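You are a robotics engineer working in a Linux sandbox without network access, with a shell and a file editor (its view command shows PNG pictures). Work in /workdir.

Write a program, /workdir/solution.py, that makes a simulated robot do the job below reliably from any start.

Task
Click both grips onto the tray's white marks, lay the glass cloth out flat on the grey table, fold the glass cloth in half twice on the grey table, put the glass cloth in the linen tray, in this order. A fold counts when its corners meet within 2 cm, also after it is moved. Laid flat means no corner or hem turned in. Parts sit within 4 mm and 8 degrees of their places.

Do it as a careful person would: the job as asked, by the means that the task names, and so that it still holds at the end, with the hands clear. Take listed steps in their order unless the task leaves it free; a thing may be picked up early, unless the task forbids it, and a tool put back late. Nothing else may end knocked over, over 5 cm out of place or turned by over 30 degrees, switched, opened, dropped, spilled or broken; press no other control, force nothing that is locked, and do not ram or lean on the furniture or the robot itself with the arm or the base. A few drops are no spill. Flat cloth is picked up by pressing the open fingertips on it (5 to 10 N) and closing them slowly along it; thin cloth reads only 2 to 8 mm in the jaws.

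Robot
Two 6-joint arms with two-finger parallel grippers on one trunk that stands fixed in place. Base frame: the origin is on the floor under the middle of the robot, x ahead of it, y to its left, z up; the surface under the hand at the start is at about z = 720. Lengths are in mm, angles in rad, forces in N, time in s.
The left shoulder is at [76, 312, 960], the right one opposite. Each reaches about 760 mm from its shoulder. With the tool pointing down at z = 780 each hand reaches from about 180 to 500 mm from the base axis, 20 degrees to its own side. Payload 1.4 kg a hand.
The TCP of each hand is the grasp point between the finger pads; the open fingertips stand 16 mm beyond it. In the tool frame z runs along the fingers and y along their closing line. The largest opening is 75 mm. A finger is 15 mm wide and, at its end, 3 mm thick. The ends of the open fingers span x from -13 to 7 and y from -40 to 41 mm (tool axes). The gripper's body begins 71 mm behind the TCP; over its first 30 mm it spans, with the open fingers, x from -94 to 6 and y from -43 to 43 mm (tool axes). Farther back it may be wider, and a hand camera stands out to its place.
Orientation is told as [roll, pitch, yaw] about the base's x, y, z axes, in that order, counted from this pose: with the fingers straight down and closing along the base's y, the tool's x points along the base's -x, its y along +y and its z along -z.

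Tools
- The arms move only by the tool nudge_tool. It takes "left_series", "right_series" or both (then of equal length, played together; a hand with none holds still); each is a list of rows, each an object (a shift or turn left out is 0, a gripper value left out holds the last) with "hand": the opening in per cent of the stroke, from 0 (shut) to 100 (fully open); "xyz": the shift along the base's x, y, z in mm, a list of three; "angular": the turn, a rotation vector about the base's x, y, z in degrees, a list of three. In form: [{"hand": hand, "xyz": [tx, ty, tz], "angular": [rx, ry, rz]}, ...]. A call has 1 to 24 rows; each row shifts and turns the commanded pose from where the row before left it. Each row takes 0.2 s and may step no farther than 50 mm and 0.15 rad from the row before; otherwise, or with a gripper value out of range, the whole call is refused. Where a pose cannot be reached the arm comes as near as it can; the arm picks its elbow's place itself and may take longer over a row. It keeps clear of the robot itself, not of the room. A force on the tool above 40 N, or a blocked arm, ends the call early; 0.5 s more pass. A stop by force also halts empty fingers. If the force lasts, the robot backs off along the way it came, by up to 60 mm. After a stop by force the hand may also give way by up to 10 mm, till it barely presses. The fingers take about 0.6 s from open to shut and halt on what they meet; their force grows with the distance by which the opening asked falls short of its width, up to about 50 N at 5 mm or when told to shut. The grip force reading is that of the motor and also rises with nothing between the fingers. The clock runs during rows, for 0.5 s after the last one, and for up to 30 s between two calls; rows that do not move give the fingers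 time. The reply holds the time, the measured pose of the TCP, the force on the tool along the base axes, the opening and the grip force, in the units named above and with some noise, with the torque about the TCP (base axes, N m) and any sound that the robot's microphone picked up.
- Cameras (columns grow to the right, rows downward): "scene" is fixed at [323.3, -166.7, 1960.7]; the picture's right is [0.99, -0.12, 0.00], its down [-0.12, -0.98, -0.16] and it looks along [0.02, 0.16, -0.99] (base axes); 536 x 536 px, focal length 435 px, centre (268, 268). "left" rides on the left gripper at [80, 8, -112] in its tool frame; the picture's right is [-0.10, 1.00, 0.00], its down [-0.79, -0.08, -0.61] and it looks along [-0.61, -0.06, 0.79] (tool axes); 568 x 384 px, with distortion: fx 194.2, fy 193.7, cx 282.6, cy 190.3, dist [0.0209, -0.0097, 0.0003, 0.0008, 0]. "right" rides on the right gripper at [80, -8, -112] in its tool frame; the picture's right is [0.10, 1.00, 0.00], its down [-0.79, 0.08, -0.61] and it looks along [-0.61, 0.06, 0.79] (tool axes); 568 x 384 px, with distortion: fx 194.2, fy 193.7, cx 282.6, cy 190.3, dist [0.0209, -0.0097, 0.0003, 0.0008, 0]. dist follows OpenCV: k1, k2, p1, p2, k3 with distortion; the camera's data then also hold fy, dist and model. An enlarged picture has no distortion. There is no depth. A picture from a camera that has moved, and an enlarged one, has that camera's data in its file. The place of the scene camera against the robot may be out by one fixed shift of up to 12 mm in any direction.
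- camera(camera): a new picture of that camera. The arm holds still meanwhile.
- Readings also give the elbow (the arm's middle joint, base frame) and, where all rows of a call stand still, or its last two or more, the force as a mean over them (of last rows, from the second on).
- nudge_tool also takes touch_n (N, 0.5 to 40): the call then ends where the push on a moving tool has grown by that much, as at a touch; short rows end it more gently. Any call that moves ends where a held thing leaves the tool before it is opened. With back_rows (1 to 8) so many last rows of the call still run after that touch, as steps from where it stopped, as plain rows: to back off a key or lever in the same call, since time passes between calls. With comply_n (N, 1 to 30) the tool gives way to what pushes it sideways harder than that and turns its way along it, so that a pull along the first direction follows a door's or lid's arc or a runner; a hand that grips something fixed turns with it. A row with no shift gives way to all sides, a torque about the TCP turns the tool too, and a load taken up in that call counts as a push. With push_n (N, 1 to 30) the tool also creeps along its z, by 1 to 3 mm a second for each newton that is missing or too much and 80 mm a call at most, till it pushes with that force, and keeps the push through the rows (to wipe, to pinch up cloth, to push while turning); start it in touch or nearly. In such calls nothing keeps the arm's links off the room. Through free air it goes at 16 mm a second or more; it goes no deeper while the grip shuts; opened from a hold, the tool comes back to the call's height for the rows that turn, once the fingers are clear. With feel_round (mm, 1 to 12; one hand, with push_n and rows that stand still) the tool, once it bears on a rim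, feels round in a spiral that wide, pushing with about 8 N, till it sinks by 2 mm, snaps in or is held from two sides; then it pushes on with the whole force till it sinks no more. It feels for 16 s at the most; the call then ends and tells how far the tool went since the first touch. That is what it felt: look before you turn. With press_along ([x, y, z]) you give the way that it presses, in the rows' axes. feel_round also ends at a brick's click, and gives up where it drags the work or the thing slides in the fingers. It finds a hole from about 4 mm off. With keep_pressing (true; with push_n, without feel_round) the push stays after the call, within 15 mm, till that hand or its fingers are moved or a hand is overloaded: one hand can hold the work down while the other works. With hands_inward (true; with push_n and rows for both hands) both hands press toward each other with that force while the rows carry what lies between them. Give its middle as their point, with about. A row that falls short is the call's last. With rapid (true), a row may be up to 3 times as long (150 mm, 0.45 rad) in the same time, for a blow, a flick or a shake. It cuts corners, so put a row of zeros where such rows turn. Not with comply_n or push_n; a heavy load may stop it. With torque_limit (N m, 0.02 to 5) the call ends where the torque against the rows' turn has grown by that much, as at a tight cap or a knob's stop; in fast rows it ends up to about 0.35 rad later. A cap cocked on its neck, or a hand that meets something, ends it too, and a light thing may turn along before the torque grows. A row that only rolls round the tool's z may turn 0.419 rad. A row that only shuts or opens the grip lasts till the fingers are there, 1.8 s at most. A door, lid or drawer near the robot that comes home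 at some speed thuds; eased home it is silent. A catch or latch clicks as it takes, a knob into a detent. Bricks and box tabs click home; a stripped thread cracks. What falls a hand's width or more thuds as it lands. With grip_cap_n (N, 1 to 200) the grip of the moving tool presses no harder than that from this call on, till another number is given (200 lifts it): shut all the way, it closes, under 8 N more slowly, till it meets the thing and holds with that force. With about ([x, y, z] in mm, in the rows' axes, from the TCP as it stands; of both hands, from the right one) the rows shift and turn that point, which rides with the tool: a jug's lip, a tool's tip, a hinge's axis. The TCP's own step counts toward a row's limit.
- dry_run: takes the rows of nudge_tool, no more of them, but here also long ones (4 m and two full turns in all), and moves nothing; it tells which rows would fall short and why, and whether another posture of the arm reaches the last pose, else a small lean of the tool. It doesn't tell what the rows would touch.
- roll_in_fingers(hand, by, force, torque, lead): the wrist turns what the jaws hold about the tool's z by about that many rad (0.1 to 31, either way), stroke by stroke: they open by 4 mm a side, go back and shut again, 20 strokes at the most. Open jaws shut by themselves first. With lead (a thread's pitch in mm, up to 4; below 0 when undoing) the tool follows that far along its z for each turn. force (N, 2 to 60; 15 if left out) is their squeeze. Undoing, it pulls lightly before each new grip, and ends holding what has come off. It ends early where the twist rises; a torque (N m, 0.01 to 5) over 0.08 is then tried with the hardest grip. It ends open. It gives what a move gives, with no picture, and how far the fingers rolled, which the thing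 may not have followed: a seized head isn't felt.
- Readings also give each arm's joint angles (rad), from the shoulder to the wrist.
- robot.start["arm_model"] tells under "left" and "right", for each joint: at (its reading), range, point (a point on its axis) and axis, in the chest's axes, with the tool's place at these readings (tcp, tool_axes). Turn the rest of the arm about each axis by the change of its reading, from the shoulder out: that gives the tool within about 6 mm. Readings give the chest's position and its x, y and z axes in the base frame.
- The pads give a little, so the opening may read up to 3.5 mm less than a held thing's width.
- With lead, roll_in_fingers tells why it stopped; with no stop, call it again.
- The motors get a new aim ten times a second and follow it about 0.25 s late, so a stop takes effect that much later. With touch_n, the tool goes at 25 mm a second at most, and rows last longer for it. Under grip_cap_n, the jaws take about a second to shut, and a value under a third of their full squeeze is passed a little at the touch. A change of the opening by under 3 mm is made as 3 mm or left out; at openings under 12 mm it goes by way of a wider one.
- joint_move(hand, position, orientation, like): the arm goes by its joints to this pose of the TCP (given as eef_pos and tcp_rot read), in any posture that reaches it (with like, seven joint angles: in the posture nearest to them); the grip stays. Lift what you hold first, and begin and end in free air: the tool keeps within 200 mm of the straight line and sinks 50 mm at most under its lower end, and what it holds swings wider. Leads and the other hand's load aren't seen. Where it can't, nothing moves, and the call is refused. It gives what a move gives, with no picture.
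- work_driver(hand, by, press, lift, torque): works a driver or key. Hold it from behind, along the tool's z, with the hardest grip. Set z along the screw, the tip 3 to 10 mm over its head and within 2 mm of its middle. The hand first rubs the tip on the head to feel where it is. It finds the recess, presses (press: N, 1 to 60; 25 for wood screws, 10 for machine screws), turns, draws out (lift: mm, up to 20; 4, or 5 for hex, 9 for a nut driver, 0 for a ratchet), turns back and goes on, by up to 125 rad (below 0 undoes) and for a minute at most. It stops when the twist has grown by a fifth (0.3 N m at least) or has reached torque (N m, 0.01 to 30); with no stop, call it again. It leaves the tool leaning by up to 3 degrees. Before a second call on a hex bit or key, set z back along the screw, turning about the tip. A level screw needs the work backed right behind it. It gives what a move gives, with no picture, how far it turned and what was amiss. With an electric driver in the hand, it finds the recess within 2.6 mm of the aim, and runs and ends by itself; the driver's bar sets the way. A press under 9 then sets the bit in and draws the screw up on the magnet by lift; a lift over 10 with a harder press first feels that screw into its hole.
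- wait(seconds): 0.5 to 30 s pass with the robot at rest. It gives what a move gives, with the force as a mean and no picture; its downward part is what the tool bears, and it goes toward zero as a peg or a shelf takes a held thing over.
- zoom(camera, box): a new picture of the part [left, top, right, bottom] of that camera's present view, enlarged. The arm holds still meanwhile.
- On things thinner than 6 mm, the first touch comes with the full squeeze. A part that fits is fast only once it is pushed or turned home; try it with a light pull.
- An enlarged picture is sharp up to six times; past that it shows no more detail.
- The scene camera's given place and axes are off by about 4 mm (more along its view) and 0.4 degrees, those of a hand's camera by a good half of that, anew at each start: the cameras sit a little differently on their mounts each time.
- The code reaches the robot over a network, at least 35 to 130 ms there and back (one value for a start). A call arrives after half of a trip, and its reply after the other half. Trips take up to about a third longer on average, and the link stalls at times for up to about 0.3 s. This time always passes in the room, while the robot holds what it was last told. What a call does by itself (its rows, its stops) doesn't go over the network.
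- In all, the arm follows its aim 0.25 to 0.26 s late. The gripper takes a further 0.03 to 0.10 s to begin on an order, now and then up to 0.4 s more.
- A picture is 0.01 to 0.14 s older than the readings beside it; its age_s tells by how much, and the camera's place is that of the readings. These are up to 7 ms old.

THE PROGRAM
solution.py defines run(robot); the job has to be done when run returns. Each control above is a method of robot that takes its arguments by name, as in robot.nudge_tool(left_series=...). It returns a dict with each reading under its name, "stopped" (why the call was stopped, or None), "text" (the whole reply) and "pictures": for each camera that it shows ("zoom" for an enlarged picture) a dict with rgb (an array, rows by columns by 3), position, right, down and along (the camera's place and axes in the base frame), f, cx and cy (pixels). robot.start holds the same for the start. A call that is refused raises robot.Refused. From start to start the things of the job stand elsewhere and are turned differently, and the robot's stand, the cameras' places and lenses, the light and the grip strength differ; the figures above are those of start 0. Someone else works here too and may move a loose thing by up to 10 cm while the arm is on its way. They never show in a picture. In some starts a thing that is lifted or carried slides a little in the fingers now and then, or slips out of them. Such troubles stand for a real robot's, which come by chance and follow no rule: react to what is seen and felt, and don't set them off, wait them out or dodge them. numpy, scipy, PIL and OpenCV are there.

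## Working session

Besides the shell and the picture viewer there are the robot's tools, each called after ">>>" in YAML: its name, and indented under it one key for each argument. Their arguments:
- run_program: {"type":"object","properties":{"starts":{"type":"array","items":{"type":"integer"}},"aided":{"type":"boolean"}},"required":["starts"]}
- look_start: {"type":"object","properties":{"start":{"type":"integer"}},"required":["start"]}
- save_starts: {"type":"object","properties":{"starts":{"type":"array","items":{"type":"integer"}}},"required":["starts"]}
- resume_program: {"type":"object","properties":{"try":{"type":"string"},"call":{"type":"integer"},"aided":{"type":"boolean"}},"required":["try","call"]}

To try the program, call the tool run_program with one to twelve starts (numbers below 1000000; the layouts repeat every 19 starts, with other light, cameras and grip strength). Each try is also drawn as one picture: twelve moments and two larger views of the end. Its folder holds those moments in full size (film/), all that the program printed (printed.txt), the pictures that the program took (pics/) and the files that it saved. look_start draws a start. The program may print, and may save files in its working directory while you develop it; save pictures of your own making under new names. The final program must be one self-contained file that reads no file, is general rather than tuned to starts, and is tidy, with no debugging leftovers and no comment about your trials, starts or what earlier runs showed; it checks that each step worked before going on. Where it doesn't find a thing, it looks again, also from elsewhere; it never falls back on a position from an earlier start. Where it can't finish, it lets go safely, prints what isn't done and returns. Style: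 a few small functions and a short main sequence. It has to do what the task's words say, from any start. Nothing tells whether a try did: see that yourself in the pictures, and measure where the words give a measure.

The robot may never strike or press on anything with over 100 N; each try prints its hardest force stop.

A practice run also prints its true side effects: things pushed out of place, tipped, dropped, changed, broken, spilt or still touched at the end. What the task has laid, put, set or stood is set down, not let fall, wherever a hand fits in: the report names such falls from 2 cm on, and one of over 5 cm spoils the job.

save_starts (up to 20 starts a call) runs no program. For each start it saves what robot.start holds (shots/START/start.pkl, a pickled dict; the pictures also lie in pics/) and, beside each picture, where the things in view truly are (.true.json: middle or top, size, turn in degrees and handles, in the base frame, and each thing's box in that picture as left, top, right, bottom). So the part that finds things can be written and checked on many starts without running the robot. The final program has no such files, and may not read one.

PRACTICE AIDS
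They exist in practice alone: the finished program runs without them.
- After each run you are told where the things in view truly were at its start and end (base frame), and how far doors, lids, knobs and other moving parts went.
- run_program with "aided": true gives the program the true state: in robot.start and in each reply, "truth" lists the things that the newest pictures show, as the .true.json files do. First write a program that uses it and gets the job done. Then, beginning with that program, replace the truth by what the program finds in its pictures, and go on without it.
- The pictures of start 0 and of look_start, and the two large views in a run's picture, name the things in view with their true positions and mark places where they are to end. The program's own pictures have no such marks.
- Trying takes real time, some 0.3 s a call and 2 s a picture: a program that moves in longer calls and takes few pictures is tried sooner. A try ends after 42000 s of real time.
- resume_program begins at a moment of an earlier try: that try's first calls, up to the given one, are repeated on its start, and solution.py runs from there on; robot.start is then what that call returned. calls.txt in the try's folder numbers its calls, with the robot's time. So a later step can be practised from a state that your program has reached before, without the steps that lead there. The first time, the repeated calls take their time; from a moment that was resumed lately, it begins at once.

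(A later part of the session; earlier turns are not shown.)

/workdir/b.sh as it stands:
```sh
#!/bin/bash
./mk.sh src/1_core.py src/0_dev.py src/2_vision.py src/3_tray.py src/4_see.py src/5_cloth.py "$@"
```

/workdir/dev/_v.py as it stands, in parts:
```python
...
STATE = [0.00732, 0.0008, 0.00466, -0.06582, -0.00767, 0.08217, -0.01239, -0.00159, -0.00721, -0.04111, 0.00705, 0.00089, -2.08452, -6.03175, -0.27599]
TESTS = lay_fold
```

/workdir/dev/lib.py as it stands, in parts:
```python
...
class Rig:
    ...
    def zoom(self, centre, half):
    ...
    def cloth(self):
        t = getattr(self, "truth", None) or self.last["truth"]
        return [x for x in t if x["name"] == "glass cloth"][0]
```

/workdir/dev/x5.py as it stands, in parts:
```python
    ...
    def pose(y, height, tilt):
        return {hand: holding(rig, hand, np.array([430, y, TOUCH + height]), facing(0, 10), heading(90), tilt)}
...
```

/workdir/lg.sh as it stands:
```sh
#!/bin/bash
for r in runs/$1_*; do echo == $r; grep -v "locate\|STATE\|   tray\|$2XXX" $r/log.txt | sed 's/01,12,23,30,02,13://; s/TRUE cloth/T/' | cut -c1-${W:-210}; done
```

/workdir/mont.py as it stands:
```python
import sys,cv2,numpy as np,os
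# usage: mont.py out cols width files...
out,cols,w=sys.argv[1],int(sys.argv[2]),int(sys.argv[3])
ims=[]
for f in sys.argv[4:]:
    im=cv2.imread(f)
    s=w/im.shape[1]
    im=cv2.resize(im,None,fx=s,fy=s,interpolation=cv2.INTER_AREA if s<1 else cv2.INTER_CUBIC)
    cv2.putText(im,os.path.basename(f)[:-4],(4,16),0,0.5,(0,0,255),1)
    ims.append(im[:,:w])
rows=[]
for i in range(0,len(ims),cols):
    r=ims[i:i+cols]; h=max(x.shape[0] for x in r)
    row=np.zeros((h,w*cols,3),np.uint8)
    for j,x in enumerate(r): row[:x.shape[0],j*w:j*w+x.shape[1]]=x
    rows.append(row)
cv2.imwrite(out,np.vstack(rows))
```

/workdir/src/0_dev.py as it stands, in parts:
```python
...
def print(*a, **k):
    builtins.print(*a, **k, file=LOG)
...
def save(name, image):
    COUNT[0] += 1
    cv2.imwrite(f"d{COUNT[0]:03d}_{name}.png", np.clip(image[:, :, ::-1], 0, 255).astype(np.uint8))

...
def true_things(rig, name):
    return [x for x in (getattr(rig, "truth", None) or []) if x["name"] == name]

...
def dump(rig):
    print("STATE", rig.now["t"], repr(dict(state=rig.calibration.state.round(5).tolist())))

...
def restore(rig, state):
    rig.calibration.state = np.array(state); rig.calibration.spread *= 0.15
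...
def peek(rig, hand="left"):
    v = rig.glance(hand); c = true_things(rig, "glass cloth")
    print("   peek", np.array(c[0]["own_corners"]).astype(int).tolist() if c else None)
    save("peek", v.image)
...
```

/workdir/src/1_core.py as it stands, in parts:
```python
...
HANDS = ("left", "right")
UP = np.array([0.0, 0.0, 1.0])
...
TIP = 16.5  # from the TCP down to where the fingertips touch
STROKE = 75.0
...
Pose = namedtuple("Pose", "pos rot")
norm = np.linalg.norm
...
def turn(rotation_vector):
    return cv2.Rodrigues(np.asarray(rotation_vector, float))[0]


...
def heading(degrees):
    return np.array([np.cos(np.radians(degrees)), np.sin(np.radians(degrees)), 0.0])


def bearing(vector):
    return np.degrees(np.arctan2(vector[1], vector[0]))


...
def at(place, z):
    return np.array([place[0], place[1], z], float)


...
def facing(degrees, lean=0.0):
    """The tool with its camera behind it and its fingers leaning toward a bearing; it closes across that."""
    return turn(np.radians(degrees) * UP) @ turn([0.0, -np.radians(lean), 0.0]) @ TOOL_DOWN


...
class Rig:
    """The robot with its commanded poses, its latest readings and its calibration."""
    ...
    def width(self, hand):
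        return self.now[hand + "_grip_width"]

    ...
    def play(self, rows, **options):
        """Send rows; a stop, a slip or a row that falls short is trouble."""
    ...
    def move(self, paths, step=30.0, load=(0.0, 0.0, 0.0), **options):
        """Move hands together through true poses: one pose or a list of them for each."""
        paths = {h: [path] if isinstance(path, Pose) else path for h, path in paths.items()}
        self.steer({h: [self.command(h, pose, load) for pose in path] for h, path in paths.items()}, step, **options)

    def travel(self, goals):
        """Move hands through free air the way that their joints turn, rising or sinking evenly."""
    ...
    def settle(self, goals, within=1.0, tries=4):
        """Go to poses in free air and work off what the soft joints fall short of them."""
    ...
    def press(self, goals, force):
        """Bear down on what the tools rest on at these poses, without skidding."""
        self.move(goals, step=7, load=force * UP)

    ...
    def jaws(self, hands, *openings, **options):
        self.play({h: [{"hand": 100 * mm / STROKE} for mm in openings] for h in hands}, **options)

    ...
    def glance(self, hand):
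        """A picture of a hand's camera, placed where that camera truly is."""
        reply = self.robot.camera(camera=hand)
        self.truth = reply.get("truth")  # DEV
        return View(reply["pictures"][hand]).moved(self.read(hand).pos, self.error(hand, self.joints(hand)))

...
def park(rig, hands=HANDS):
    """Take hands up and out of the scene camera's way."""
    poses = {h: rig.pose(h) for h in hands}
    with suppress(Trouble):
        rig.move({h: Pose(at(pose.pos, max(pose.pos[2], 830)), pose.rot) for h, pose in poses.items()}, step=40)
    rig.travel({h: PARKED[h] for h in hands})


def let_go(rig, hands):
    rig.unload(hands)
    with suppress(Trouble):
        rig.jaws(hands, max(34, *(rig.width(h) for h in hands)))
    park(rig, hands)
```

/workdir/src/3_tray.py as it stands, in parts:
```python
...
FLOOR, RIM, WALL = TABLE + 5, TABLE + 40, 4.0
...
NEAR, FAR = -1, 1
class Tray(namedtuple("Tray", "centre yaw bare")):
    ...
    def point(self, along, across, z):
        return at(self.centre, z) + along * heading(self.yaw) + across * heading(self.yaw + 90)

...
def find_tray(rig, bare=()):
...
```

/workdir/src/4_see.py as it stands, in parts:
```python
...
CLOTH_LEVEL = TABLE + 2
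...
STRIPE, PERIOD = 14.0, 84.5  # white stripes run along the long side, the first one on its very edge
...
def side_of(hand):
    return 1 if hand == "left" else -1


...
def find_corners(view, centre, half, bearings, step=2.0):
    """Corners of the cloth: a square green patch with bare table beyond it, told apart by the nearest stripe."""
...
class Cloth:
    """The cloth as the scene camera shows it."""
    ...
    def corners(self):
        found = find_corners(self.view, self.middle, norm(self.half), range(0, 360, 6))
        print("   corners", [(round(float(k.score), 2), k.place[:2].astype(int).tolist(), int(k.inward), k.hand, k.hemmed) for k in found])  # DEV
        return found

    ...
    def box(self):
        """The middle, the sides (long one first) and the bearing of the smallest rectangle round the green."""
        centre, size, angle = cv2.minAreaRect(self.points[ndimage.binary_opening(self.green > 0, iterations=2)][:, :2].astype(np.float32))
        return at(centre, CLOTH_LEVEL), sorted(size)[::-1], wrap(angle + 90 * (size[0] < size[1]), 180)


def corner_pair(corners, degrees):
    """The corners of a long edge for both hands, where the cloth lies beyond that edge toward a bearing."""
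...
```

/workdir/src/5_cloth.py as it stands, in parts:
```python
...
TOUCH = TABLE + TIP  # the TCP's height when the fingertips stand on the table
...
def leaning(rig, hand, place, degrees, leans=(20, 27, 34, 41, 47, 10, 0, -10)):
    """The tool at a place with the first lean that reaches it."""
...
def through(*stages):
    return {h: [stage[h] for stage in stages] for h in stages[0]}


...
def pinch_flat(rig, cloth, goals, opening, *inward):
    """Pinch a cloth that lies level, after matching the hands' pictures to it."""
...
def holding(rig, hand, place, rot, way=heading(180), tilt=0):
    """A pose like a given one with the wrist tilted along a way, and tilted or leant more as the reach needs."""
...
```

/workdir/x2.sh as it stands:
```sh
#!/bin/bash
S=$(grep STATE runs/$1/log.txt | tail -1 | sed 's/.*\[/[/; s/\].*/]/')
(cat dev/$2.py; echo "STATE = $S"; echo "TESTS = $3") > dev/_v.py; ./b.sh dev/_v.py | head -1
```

View /workdir/m.png

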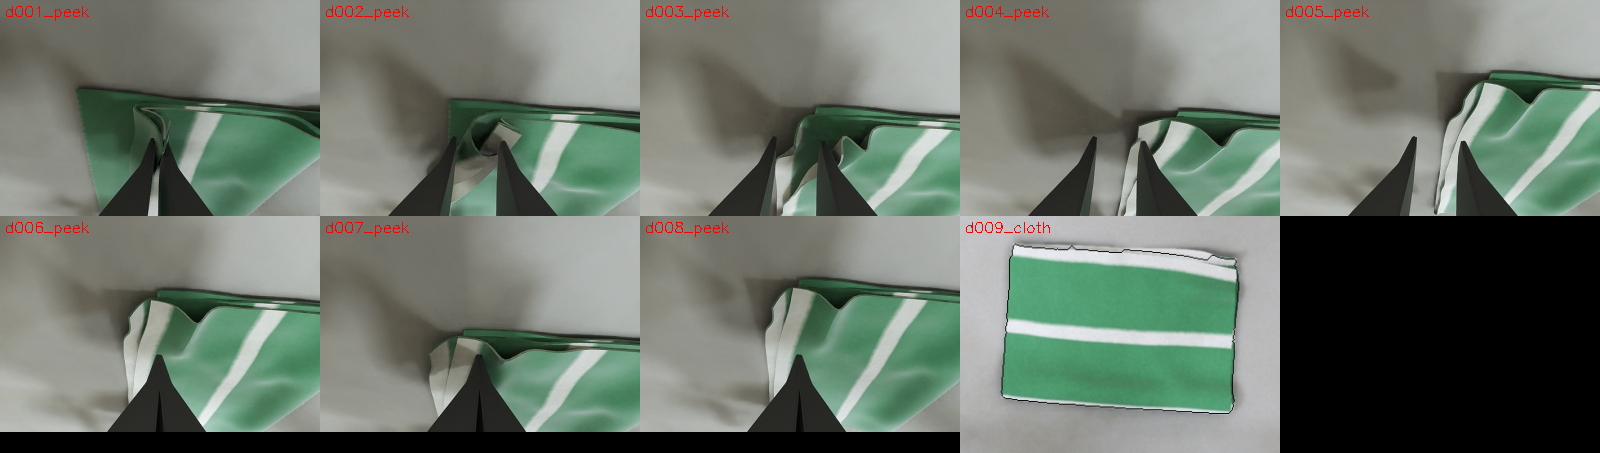

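```bash
cd /workdir
cat > dev/y5.py <<'E'

def look(rig, tag, hand="right", box=[170, 60, 400, 230]):
    v = rig.glance(hand); c = np.array(true_things(rig, "glass cloth")[0]["own_corners"])
    save("peek", rig.robot.zoom(camera=hand, box=box)["pictures"]["zoom"]["rgb"] if box else v.image)
    print("  ", tag, rig.pose(hand).pos.round(), c[1].astype(int), (c - c[1]).round().astype(int)[[2, 3, 0]].tolist(), "max", round(max(norm(a - b) for a in c for b in c)), "w", rig.width("left"), rig.width("right"))
    return v

def sweep_pose(rig, hand, place, inward, roll):
    goal = leaning(rig, hand, at(place, TOUCH + 1), inward - 90 * side_of(hand))
    return Pose(goal.pos, turn(np.radians(roll) * heading(inward - 90)) @ goal.rot)

def lay_fold(rig, cloth, opening=52, inside=19, along={"left": 25, "right": 14}, roll=3, ahead=36):
    near = corner_pair(cloth.corners(), 0)
    way = heading(bearing(near["left"].place - near["right"].place) - 90)
    goals = {h: sweep_pose(rig, h, k.place + inside * way - side_of(h) * along[h] * np.cross(UP, way), bearing(way), roll) for h, k in near.items()}
    ends = pinch_flat(rig, cloth, goals, opening)
    look(rig, "pinched")
    def stage(forward, height, tilt=0, lean=20):
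        return {h: holding(rig, h, at(e.pos + forward * way + side_of(h) * 2 * np.cross(UP, way), TOUCH + height), facing(bearing(way) - 90 * side_of(h), lean), way, tilt) for h, e in ends.items()}
    rig.move(through(stage(0, 100), stage(40, 250, 0, 30), stage(20, 330, 0, 35), stage(-5, 320, 0, 35)), step=20); look(rig, "hang", box=None)
    rig.move(through(stage(15, 290, 0, 35), stage(70, 250, 0, 30)), step=15); look(rig, "touch", box=None)
    rig.move(through(stage(240, 135, -10)), step=15); look(rig, "laid", box=None)
    rig.move(through(stage(185, 125), stage(150, 115)), step=15)
    far = {}
    for h in HANDS:
        view = look(rig, "over", h, None)
        seen = [k for k in find_corners(view, at(ends[h].pos + 20 * way, CLOTH_LEVEL), 130, bearing(way) + np.arange(-18, 19, 3), step=1.0) if k.hand == h]
        print("   far", h, [(round(float(k.score), 2), k.place[:2].round(1).tolist(), int(k.inward), k.hand, k.hemmed) for k in seen])
        far[h] = seen[0].place + seen[0].hemmed * STRIPE * heading(seen[0].inward)
    way = heading(bearing(far["left"] - far["right"]) - 90)
    def final(back, height, tilt=0):
        return {h: holding(rig, h, at(far[h] + (ahead + back) * way - side_of(h) * along[h] * np.cross(UP, way), TOUCH + height), facing(bearing(way) - 90 * side_of(h), 20), way, tilt) for h in HANDS}
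    rig.move(through(final(40, 85), final(12, 45)), step=15)
    rig.settle(final(0, 10), within=2, tries=2); look(rig, "down"); look(rig, "down", "left"); dump(rig)
    rows = {h: [{"hand": 100 * w / STROKE, "xyz": (-7 * way).tolist()} for w in (18, 32, 46)] + [{"hand": 80}, {}] for h in HANDS}
    rig.aim.update({h: Pose(rig.aim[h].pos - 21 * way, rig.aim[h].rot) for h in HANDS})
    rig.play(rows); look(rig, "open")
    rig.move(final(-21, 60), step=15); look(rig, "up")
    park(rig)

def run(robot):
    rig = Rig(robot)
    restore(rig, STATE)
    try:
        TESTS(rig, Cloth(rig))
    except (Trouble, IndexError, TypeError) as t:
        builtins.print("FAILED", repr(t))
        let_go(rig, HANDS)
    Cloth(rig); dump(rig)
E
./x2.sh 036_start17 y5 "lay_fold"
cat > sh.sh <<'E'
#!/bin/bash
R=$(ls runs | tail -1 | cut -c1-3); ./lg.sh $R "holding\|corners\|$3"; python3 mont.py m.png ${1:-5} ${2:-320} $(ls runs/${R}_*/d*peek.png 2>/dev/null) $(ls runs/${R}_*/d*cloth.png | tail -1)
E
chmod +x sh.sh
```

```text
built
```

>>> resume_program:
  try: "036_start17"
  call: 121
  aided: true

```text
start 17: the program ran to its end; ended at 230 s after 45 calls; force stops 0; side effects: none; picture: runs/054_start17/film.png
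truly, at the start (base frame, mm): linen tray middle [397.0, 372.0, 740.0], turned -91.0 degrees; tray grip middle [348.0, 393.0, 736.0], turned -91.0 degrees; tray grip middle [447.0, 351.0, 736.0], turned -91.0 degrees; glass cloth middle [439.0, -168.0, 738.0], its own corners [[384.0, -54.0, 721.0], [526.0, -78.0, 721.0], [432.0, -200.0, 743.0], [275.0, -260.0, 722.0]], 30% lying open; grey table top [547.0, 39.0, 720.0], turned -90.0 degrees; linen tray top [397.0, 372.0, 725.0], turned -1.0 degrees
truly, at the end (base frame, mm): linen tray middle [397.0, 372.0, 740.0], turned -91.0 degrees; tray grip middle [348.0, 393.0, 736.0], turned -91.0 degrees; tray grip middle [447.0, 351.0, 736.0], turned -91.0 degrees; glass cloth middle [401.0, -49.0, 726.0], its own corners [[324.0, -152.0, 724.0], [307.0, -154.0, 721.0], [322.0, -160.0, 721.0], [322.0, -155.0, 730.0]], 26% lying open; grey table top [547.0, 39.0, 720.0], turned -90.0 degrees; linen tray top [397.0, 372.0, 725.0], turned -1.0 degrees
```

```bash
cd /workdir; ./sh.sh 4 380
```

```text
== runs/054_start17
   T [[276, -174, 721], [610, -166, 721], [611, -176, 722], [275, -173, 723]] 0.5 736.0  [334.1  10.1 336.    2.4 335.  335.1] {}
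   pinch right off [-0.3  0.8  0.1] [ 5.4 -0.6 -2.5] tilt [-2.9 -4.3] F 10.8 w 8.2
   pinch left off [-0.6 -0.6  0.7] [-4.1 -1.  -1.2] tilt [3.1 2. ] F 15.3 w 4.2
   widths [4.1, 4.0]
   pinched [ 304. -170.  758.] [ 594 -166  721] [[1, -9, 1], [-304, -6, 29], [-304, -6, 21]] max 306 w 4.0 4.1
   hang [ 300. -171. 1055.] [ 272 -150  736] [[25, 2, 4], [14, -19, 307], [13, -16, 300]] max 308 w 4.0 4.1
   touch [ 373. -172.  985.] [ 276 -151  721] [[16, -4, 0], [82, -18, 254], [82, -16, 246]] max 268 w 4.0 4.1
   laid [ 543. -176.  870.] [ 306 -153  721] [[14, -7, 0], [224, -16, 141], [225, -15, 133]] max 265 w 4.0 4.1
   over [460.  32. 847.] [ 306 -153  721] [[14, -7, 0], [136, -19, 120], [136, -18, 111]] max 182 w 4.0 4.1
   far left [(0.79, [334.4, 62.4], -3, 'left', False)]
   over [ 456. -175.  849.] [ 305 -153  721] [[15, -7, 0], [137, -19, 120], [137, -18, 111]] max 183 w 4.0 4.1
   far right [(0.88, [319.3, -166.8], -3, 'right', False)]
   down [ 356. -156.  746.] [ 307 -154  721] [[15, -7, 0], [34, -2, 17], [34, -1, 9]] max 38 w 4.0 4.1
   down [369.  36. 745.] [ 307 -154  721] [[15, -7, 0], [34, -2, 17], [34, -1, 9]] max 38 w 4.0 4.1
   open [ 333. -153.  744.] [ 307 -154  721] [[15, -6, 0], [15, -2, 9], [17, 2, 3]] max 18 w 60.4 60.2
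   up [ 331. -154.  793.] [ 307 -154  721] [[15, -6, 0], [15, -1, 9], [17, 2, 3]] max 18 w 60.4 60.2
   T [[324, -152, 724], [307, -154, 721], [322, -160, 721], [322, -155, 730]] 0.26 746.0  [17.4 16.2 10.3  7.   8.8 17.5] {}
```

View /workdir/m.png

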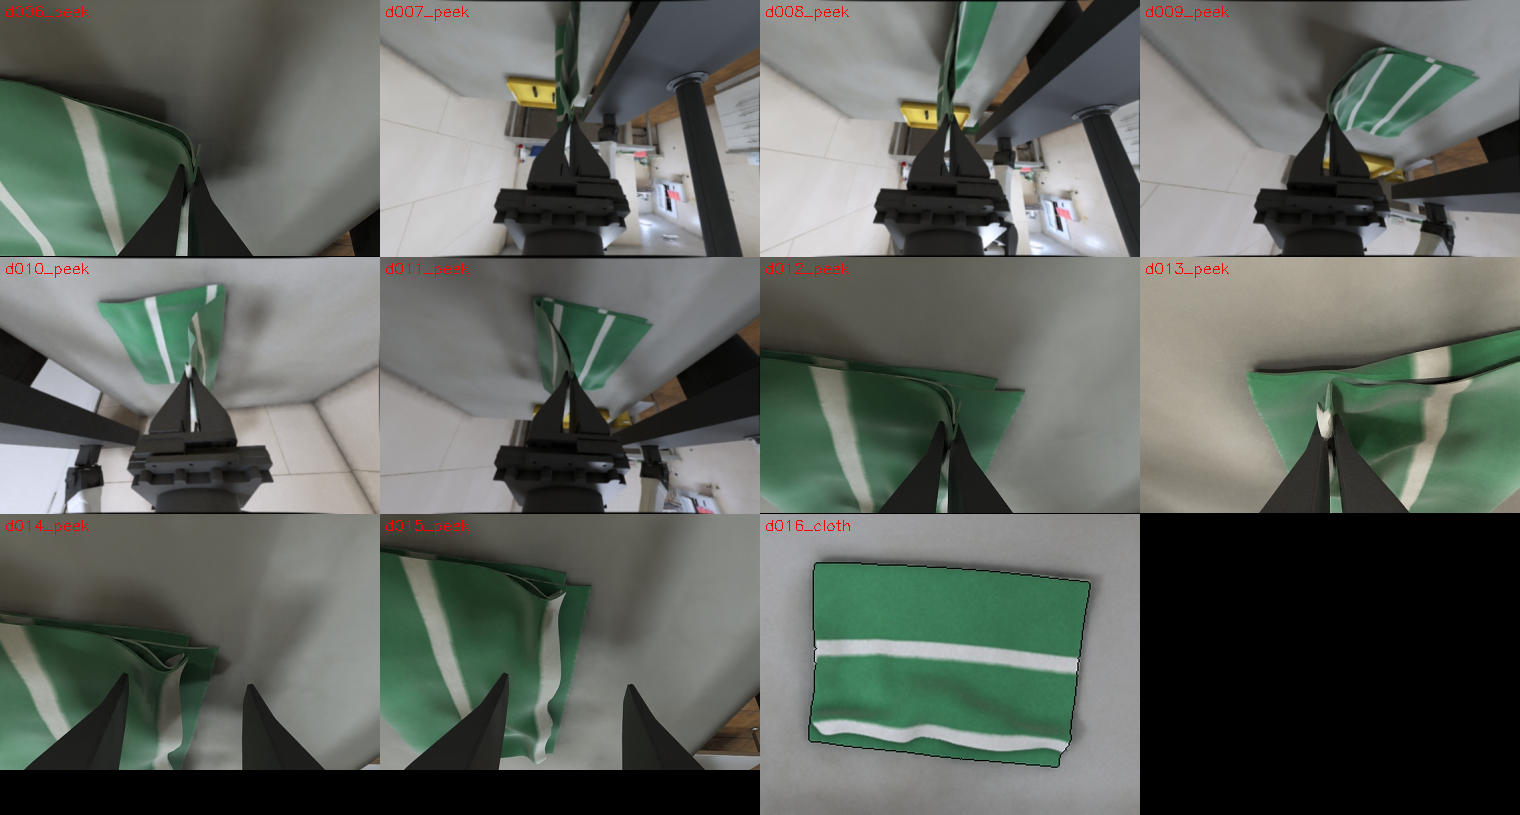

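```bash
cd /workdir
grep -n "camera" runs/054_start17/calls.txt | tail -12 | tr '\n' ';'
cat > dev/y6.py <<'E'

def look(rig, tag, hand="right"):
    v = rig.glance(hand); c = np.array(true_things(rig, "glass cloth")[0]["own_corners"])
    print("  ", tag, rig.pose(hand).pos.round(), c[1].astype(int), (c[2] - c[1]).round().astype(int))

def run(robot):
    rig = Rig(robot)
    restore(rig, STATE)
    base = {h: rig.pose(h) for h in HANDS}
    def stage(x, height, tilt=0, lean=30):
        return {h: holding(rig, h, np.array([x, p.pos[1], TOUCH + height]), facing(-90 * side_of(h), lean), heading(0), tilt) for h, p in base.items()}
    for step in TESTS:
        rig.move(stage(*step), step=20); look(rig, step)
E
./x2.sh 054_start17 y6 "[(300,298),(350,295),(400,295),(450,295),(500,295),(560,270),(300,340),(300,285),(350,275),(400,275),(450,275),(500,275),(560,275),(300,340),(300,285),(380,230),(430,230),(480,230),(530,230),(580,230)]"
```

```text
130:130 188.1 s camera;131:131 188.2 s camera;138:138 202.9 s camera;141:141 207.7 s camera;143:143 210.0 s camera;145:145 213.5 s camera;147:147 215.6 s camera;148:148 215.9 s camera;153:153 221.3 s camera;155:155 221.5 s camera;158:158 223.3 s camera;161:161 224.8 s camera;built
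```

>>> resume_program:
  try: "054_start17"
  call: 141
  aided: true

```text
start 17: the program crashed; ended at 214 s after 9 calls; force stops 0; side effects: glass cloth is still touched; picture: runs/055_start17/film.png
truly, at the start (base frame, mm): linen tray middle [397.0, 372.0, 740.0], turned -91.0 degrees; tray grip middle [348.0, 393.0, 736.0], turned -91.0 degrees; tray grip middle [447.0, 351.0, 736.0], turned -91.0 degrees; glass cloth middle [439.0, -168.0, 738.0], its own corners [[384.0, -54.0, 721.0], [526.0, -78.0, 721.0], [432.0, -200.0, 743.0], [275.0, -260.0, 722.0]], 30% lying open; grey table top [547.0, 39.0, 720.0], turned -90.0 degrees; linen tray top [397.0, 372.0, 725.0], turned -1.0 degrees
truly, at the end (base frame, mm): linen tray middle [397.0, 372.0, 740.0], turned -91.0 degrees; tray grip middle [348.0, 393.0, 736.0], turned -91.0 degrees; tray grip middle [447.0, 351.0, 736.0], turned -91.0 degrees; glass cloth middle [443.0, -54.0, 891.0], its own corners [[434.0, -152.0, 1012.0], [487.0, -148.0, 727.0], [509.0, -130.0, 735.0], [435.0, -158.0, 1018.0]], 7% lying open; grey table top [547.0, 39.0, 720.0], turned -90.0 degrees; linen tray top [397.0, 372.0, 725.0], turned -1.0 degrees
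Traceback (most recent call last):
  File "solution.py", line 1085, in run
    rig.move(stage(*step), step=20); look(rig, step)
             ~~~~~^^^^^^^
  File "solution.py", line 1083, in stage
    return {h: holding(rig, h, np.array([x, p.pos[1], TOUCH + height]), facing(-90 * side_of(h), lean), heading(0), tilt) for h, p in base.items()}
               ~~~~~~~^^^^^^^^^^^^^^^^^^^^^^^^^^^^^^^^^^^^^^^^^^^^^^^^^^^^^^^^^^^^^^^^^^^^^^^^^^^^^^^^^^^^^^^^^^^^^^^^^^^
  File "solution.py", line 1026, in holding
    raise Trouble("a place for the cloth is out of reach")
<run_path>.Trouble: a place for the cloth is out of reach
```

```bash
cd /workdir; ./lg.sh 055 'holding\|'
```

```text
== runs/055_start17
   (300, 298) [ 300. -170. 1035.] [ 276 -154  721] [23 -1  0]
   (350, 295) [ 350. -169. 1029.] [ 306 -157  721] [19 -3  0]
   (400, 295) [ 400. -170. 1029.] [ 350 -155  721] [31 -4  0]
   (450, 295) [ 449. -170. 1031.] [ 490 -147  728] [21 14  7]
```

```bash
cd /workdir
./x2.sh 052_start17 y4 "[(0,0)]" >/dev/null; cat > dev/y7.py <<'E'

def look(rig, tag, hand="right", box=[170, 60, 400, 230]):
    v = rig.glance(hand); c = np.array(true_things(rig, "glass cloth")[0]["own_corners"])
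    save("peek", rig.robot.zoom(camera=hand, box=box)["pictures"]["zoom"]["rgb"])
    print("  ", tag, rig.now["t"], rig.pose(hand).pos.round(), c[1].astype(int), (c - c[1]).round().astype(int)[[2, 3, 0]].tolist(), "max", round(max(norm(a - b) for a in c for b in c)))
    return c

def run(robot):
    rig = Rig(robot)
    restore(rig, STATE)
    h = "right"
    rig.jaws([h], 0)
    def pose(x, z, y=-172): return {h: Pose(np.array([x, y, TOUCH + z]), facing(90, 20))}
    rig.travel(pose(477, 70)); look(rig, "before")
    robot.wait(seconds=30); look(rig, "30 s")
    rig.settle(pose(477, 28)); rig.move(pose(477, 10), step=7); rig.press(pose(477, 2), 6); look(rig, "pressed")
    rig.move(pose(477, 35), step=10); look(rig, "up")
    rig.move(pose(477, 10), step=7); rig.press(pose(477, 2), 6); robot.wait(seconds=30); look(rig, "pressed 30 s")
    rig.move(pose(477, 35), step=10); look(rig, "up")
    robot.wait(seconds=10); look(rig, "10 s")
    Cloth(rig)
E
./x2.sh 052_start17 y7 "0"
```

```text
built
```

>>> resume_program:
  try: "052_start17"
  call: 172
  aided: true

```text
start 17: the program ran to its end; ended at 327 s after 33 calls; force stops 0; side effects: none; picture: runs/056_start17/film.png
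truly, at the start (base frame, mm): linen tray middle [397.0, 372.0, 740.0], turned -91.0 degrees; tray grip middle [348.0, 393.0, 736.0], turned -91.0 degrees; tray grip middle [447.0, 351.0, 736.0], turned -91.0 degrees; glass cloth middle [439.0, -168.0, 738.0], its own corners [[384.0, -54.0, 721.0], [526.0, -78.0, 721.0], [432.0, -200.0, 743.0], [275.0, -260.0, 722.0]], 30% lying open; grey table top [547.0, 39.0, 720.0], turned -90.0 degrees; linen tray top [397.0, 372.0, 725.0], turned -1.0 degrees
truly, at the end (base frame, mm): linen tray middle [397.0, 372.0, 740.0], turned -91.0 degrees; tray grip middle [348.0, 393.0, 736.0], turned -91.0 degrees; tray grip middle [447.0, 351.0, 736.0], turned -91.0 degrees; glass cloth middle [388.0, -59.0, 724.0], its own corners [[469.0, -179.0, 732.0], [454.0, -174.0, 721.0], [454.0, -183.0, 723.0], [475.0, -178.0, 735.0]], 26% lying open; grey table top [547.0, 39.0, 720.0], turned -90.0 degrees; linen tray top [397.0, 372.0, 725.0], turned -1.0 degrees
```

```bash
cd /workdir; ./sh.sh 4 380
```

```text
== runs/056_start17
   before 240.0 [ 475. -171.  809.] [ 457 -172  721] [[0, -9, 1], [14, -2, 20], [12, -5, 17]] max 25
   30 s 240.0 [ 475. -171.  809.] [ 457 -172  721] [[0, -9, 1], [14, -2, 20], [12, -5, 17]] max 25
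   pressed 277.9 [ 471. -173.  737.] [ 456 -173  720] [[0, -9, 2], [22, -5, 1], [13, -6, 5]] max 23
   up 279.8 [ 476. -171.  770.] [ 456 -173  721] [[-1, -9, 2], [20, -4, 14], [14, -6, 11]] max 25
   pressed 30 s 283.0 [ 471. -174.  737.] [ 455 -174  720] [[-1, -9, 2], [22, -5, 1], [13, -6, 4]] max 23
   up 315.6 [ 477. -171.  770.] [ 454 -174  721] [[0, -9, 2], [21, -4, 14], [15, -5, 11]] max 26
   10 s 315.6 [ 477. -171.  770.] [ 454 -174  721] [[0, -9, 2], [21, -4, 14], [15, -5, 11]] max 26
   T [[469, -179, 732], [454, -174, 721], [454, -183, 723], [475, -178, 735]] 0.26 742.0  [19.3  9.2 24.7  6.8 17.9 25.6] {}
```

View /workdir/m.png

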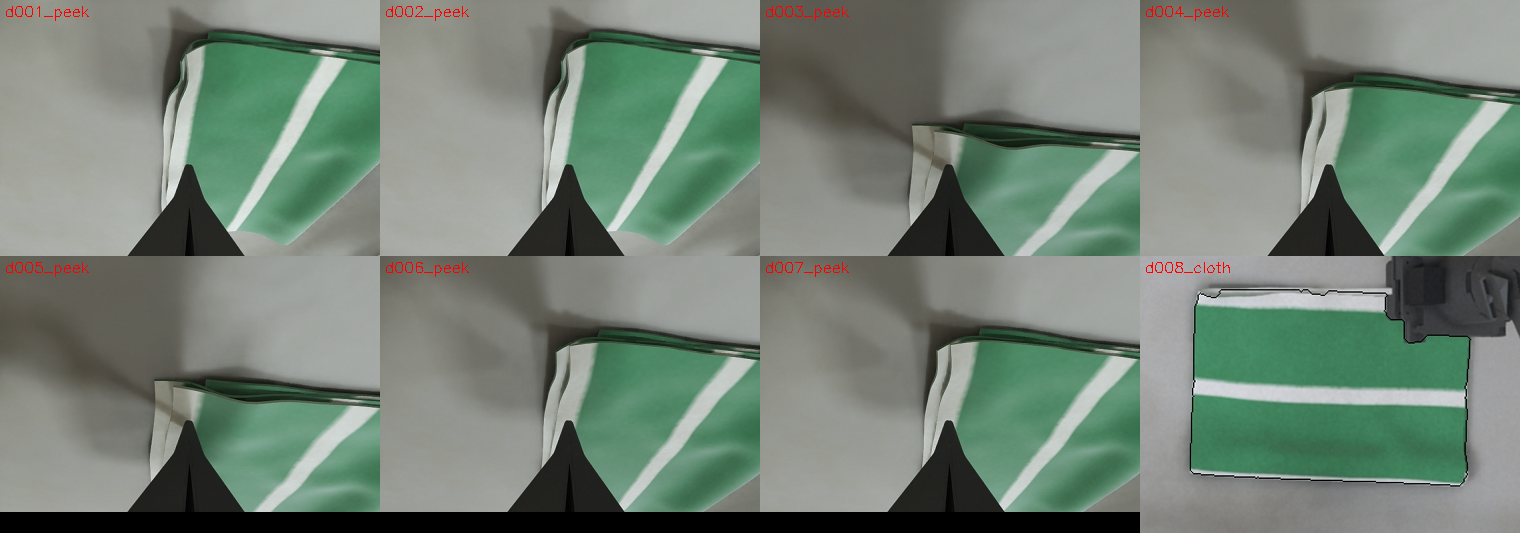

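```bash
cd /workdir
tail -1 runs/056_start17/calls.txt
cat > dev/y8.py <<'E'

def look(rig, tag, hand="left", box=None):
    v = rig.glance(hand); c = np.array(true_things(rig, "glass cloth")[0]["own_corners"])
    save("peek", rig.robot.zoom(camera=hand, box=box)["pictures"]["zoom"]["rgb"] if box else v.image)
    print("  ", tag, rig.pose(hand).pos.round(), c[1].astype(int), (c - c[1]).round().astype(int)[[2, 3, 0]].tolist(), "max", round(max(norm(a - b) for a in c for b in c)), "w", rig.width(hand))
    return v

def transfer(rig, opening=54, inner=47, along=65, roll=5):
    park(rig)
    tray = find_tray(rig, (NEAR, FAR))
    cloth = Cloth(rig); h = "left"
    centre, size, line = cloth.box(); line %= 180
    print("   box", centre, size, line)
    way = heading(line)
    place = centre - (size[0] / 2 - inner + opening / 2) * way + (82 - along + 5) * heading(line - 90)
    for off in (0, -8, -16, -24, -32):
        with suppress(Trouble):
            goal = leaning(rig, h, at(place, TOUCH + 3), line - 90 + off, (20, 27, 34, 41)); break
    print("   off", off, np.degrees(np.arcsin(norm(goal.rot[:2, 2]))))
    goal = Pose(goal.pos, turn(np.radians(roll) * heading(line - 90 + off)) @ goal.rot)
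    pinch_flat(rig, cloth, {h: goal}, opening); look(rig, "pinched", box=[170, 60, 400, 230])
    lean = np.degrees(np.arcsin(norm(goal.rot[:2, 2])))
    rig.move({h: [holding(rig, h, goal.pos + 100 * UP + 30 * way, goal.rot), holding(rig, h, goal.pos + 275 * UP + 120 * way, goal.rot)]}, step=20); look(rig, "hang")
    def over(x, height, tilt):
        return holding(rig, h, tray.point(x, 0, FLOOR + TIP + height), facing(tray.yaw - 90 + off, lean), heading(tray.yaw + 180), tilt)
    rig.move({h: [over(60, 275, 0), over(150, 265, 20)]}, step=20); look(rig, "over")
    rig.move({h: over(145, 215, 20)}, step=15); look(rig, "touch")
    rig.move({h: over(105, 185, 15)}, step=15); look(rig, "in")
    rig.move({h: [over(-60, 30, 5), over(-92, 12, 5)]}, step=15); look(rig, "down"); dump(rig)
    rows = {h: [{"hand": 100 * w / STROKE, "xyz": (-6 * heading(tray.yaw)).tolist()} for w in (18, 32, 46)] + [{}]}
    rig.aim[h] = Pose(rig.aim[h].pos - 18 * heading(tray.yaw), rig.aim[h].rot)
    rig.play(rows); look(rig, "open", box=[170, 60, 400, 230])
    rig.move({h: over(-110, 80, 5)}, step=15); look(rig, "up")
    park(rig); save("peek", rig.look(tray.centre, 200).image)

def run(robot):
    rig = Rig(robot)
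    restore(rig, STATE)
    try:
        TESTS(rig)
    except (Trouble, IndexError, TypeError) as t:
        builtins.print("FAILED", repr(t))
        let_go(rig, HANDS)
    dump(rig)
E
./x2.sh 052_start17 y8 "transfer"
```

```text
205 326.6 s zoom
built
```

>>> resume_program:
  try: "056_start17"
  call: 205
  aided: true

```text
start 17: the program ran to its end; ended at 345 s after 13 calls; force stops 0; side effects: none; picture: runs/057_start17/film.png
truly, at the start (base frame, mm): linen tray middle [397.0, 372.0, 740.0], turned -91.0 degrees; tray grip middle [348.0, 393.0, 736.0], turned -91.0 degrees; tray grip middle [447.0, 351.0, 736.0], turned -91.0 degrees; glass cloth middle [439.0, -168.0, 738.0], its own corners [[384.0, -54.0, 721.0], [526.0, -78.0, 721.0], [432.0, -200.0, 743.0], [275.0, -260.0, 722.0]], 30% lying open; grey table top [547.0, 39.0, 720.0], turned -90.0 degrees; linen tray top [397.0, 372.0, 725.0], turned -1.0 degrees
truly, at the end (base frame, mm): linen tray middle [397.0, 372.0, 740.0], turned -91.0 degrees; tray grip middle [348.0, 393.0, 736.0], turned -91.0 degrees; tray grip middle [447.0, 351.0, 736.0], turned -91.0 degrees; glass cloth middle [388.0, -59.0, 724.0], its own corners [[469.0, -179.0, 732.0], [454.0, -174.0, 721.0], [454.0, -183.0, 723.0], [475.0, -178.0, 735.0]], 26% lying open; grey table top [547.0, 39.0, 720.0], turned -90.0 degrees; linen tray top [397.0, 372.0, 725.0], turned -1.0 degrees
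FAILED Trouble('a place is out of reach')
```

```bash
cd /workdir; ./sh.sh 4 380
```

```text
== runs/057_start17
   T [[469, -179, 732], [454, -174, 721], [454, -183, 723], [475, -178, 735]] 0.26 742.0  [19.3  9.2 24.7  6.8 17.9 25.6] {}
   box [395.2 -67.2 722. ] [252.39988708496094, 152.5268096923828] 87.87014770507812
   off 0 41.0
   note: 337.4 ['left hand out of reach, approached as far as the arm can: row 21 (row 21: the arm would meet the other arm; short by 3.0 mm and 0.0 rad)']
```

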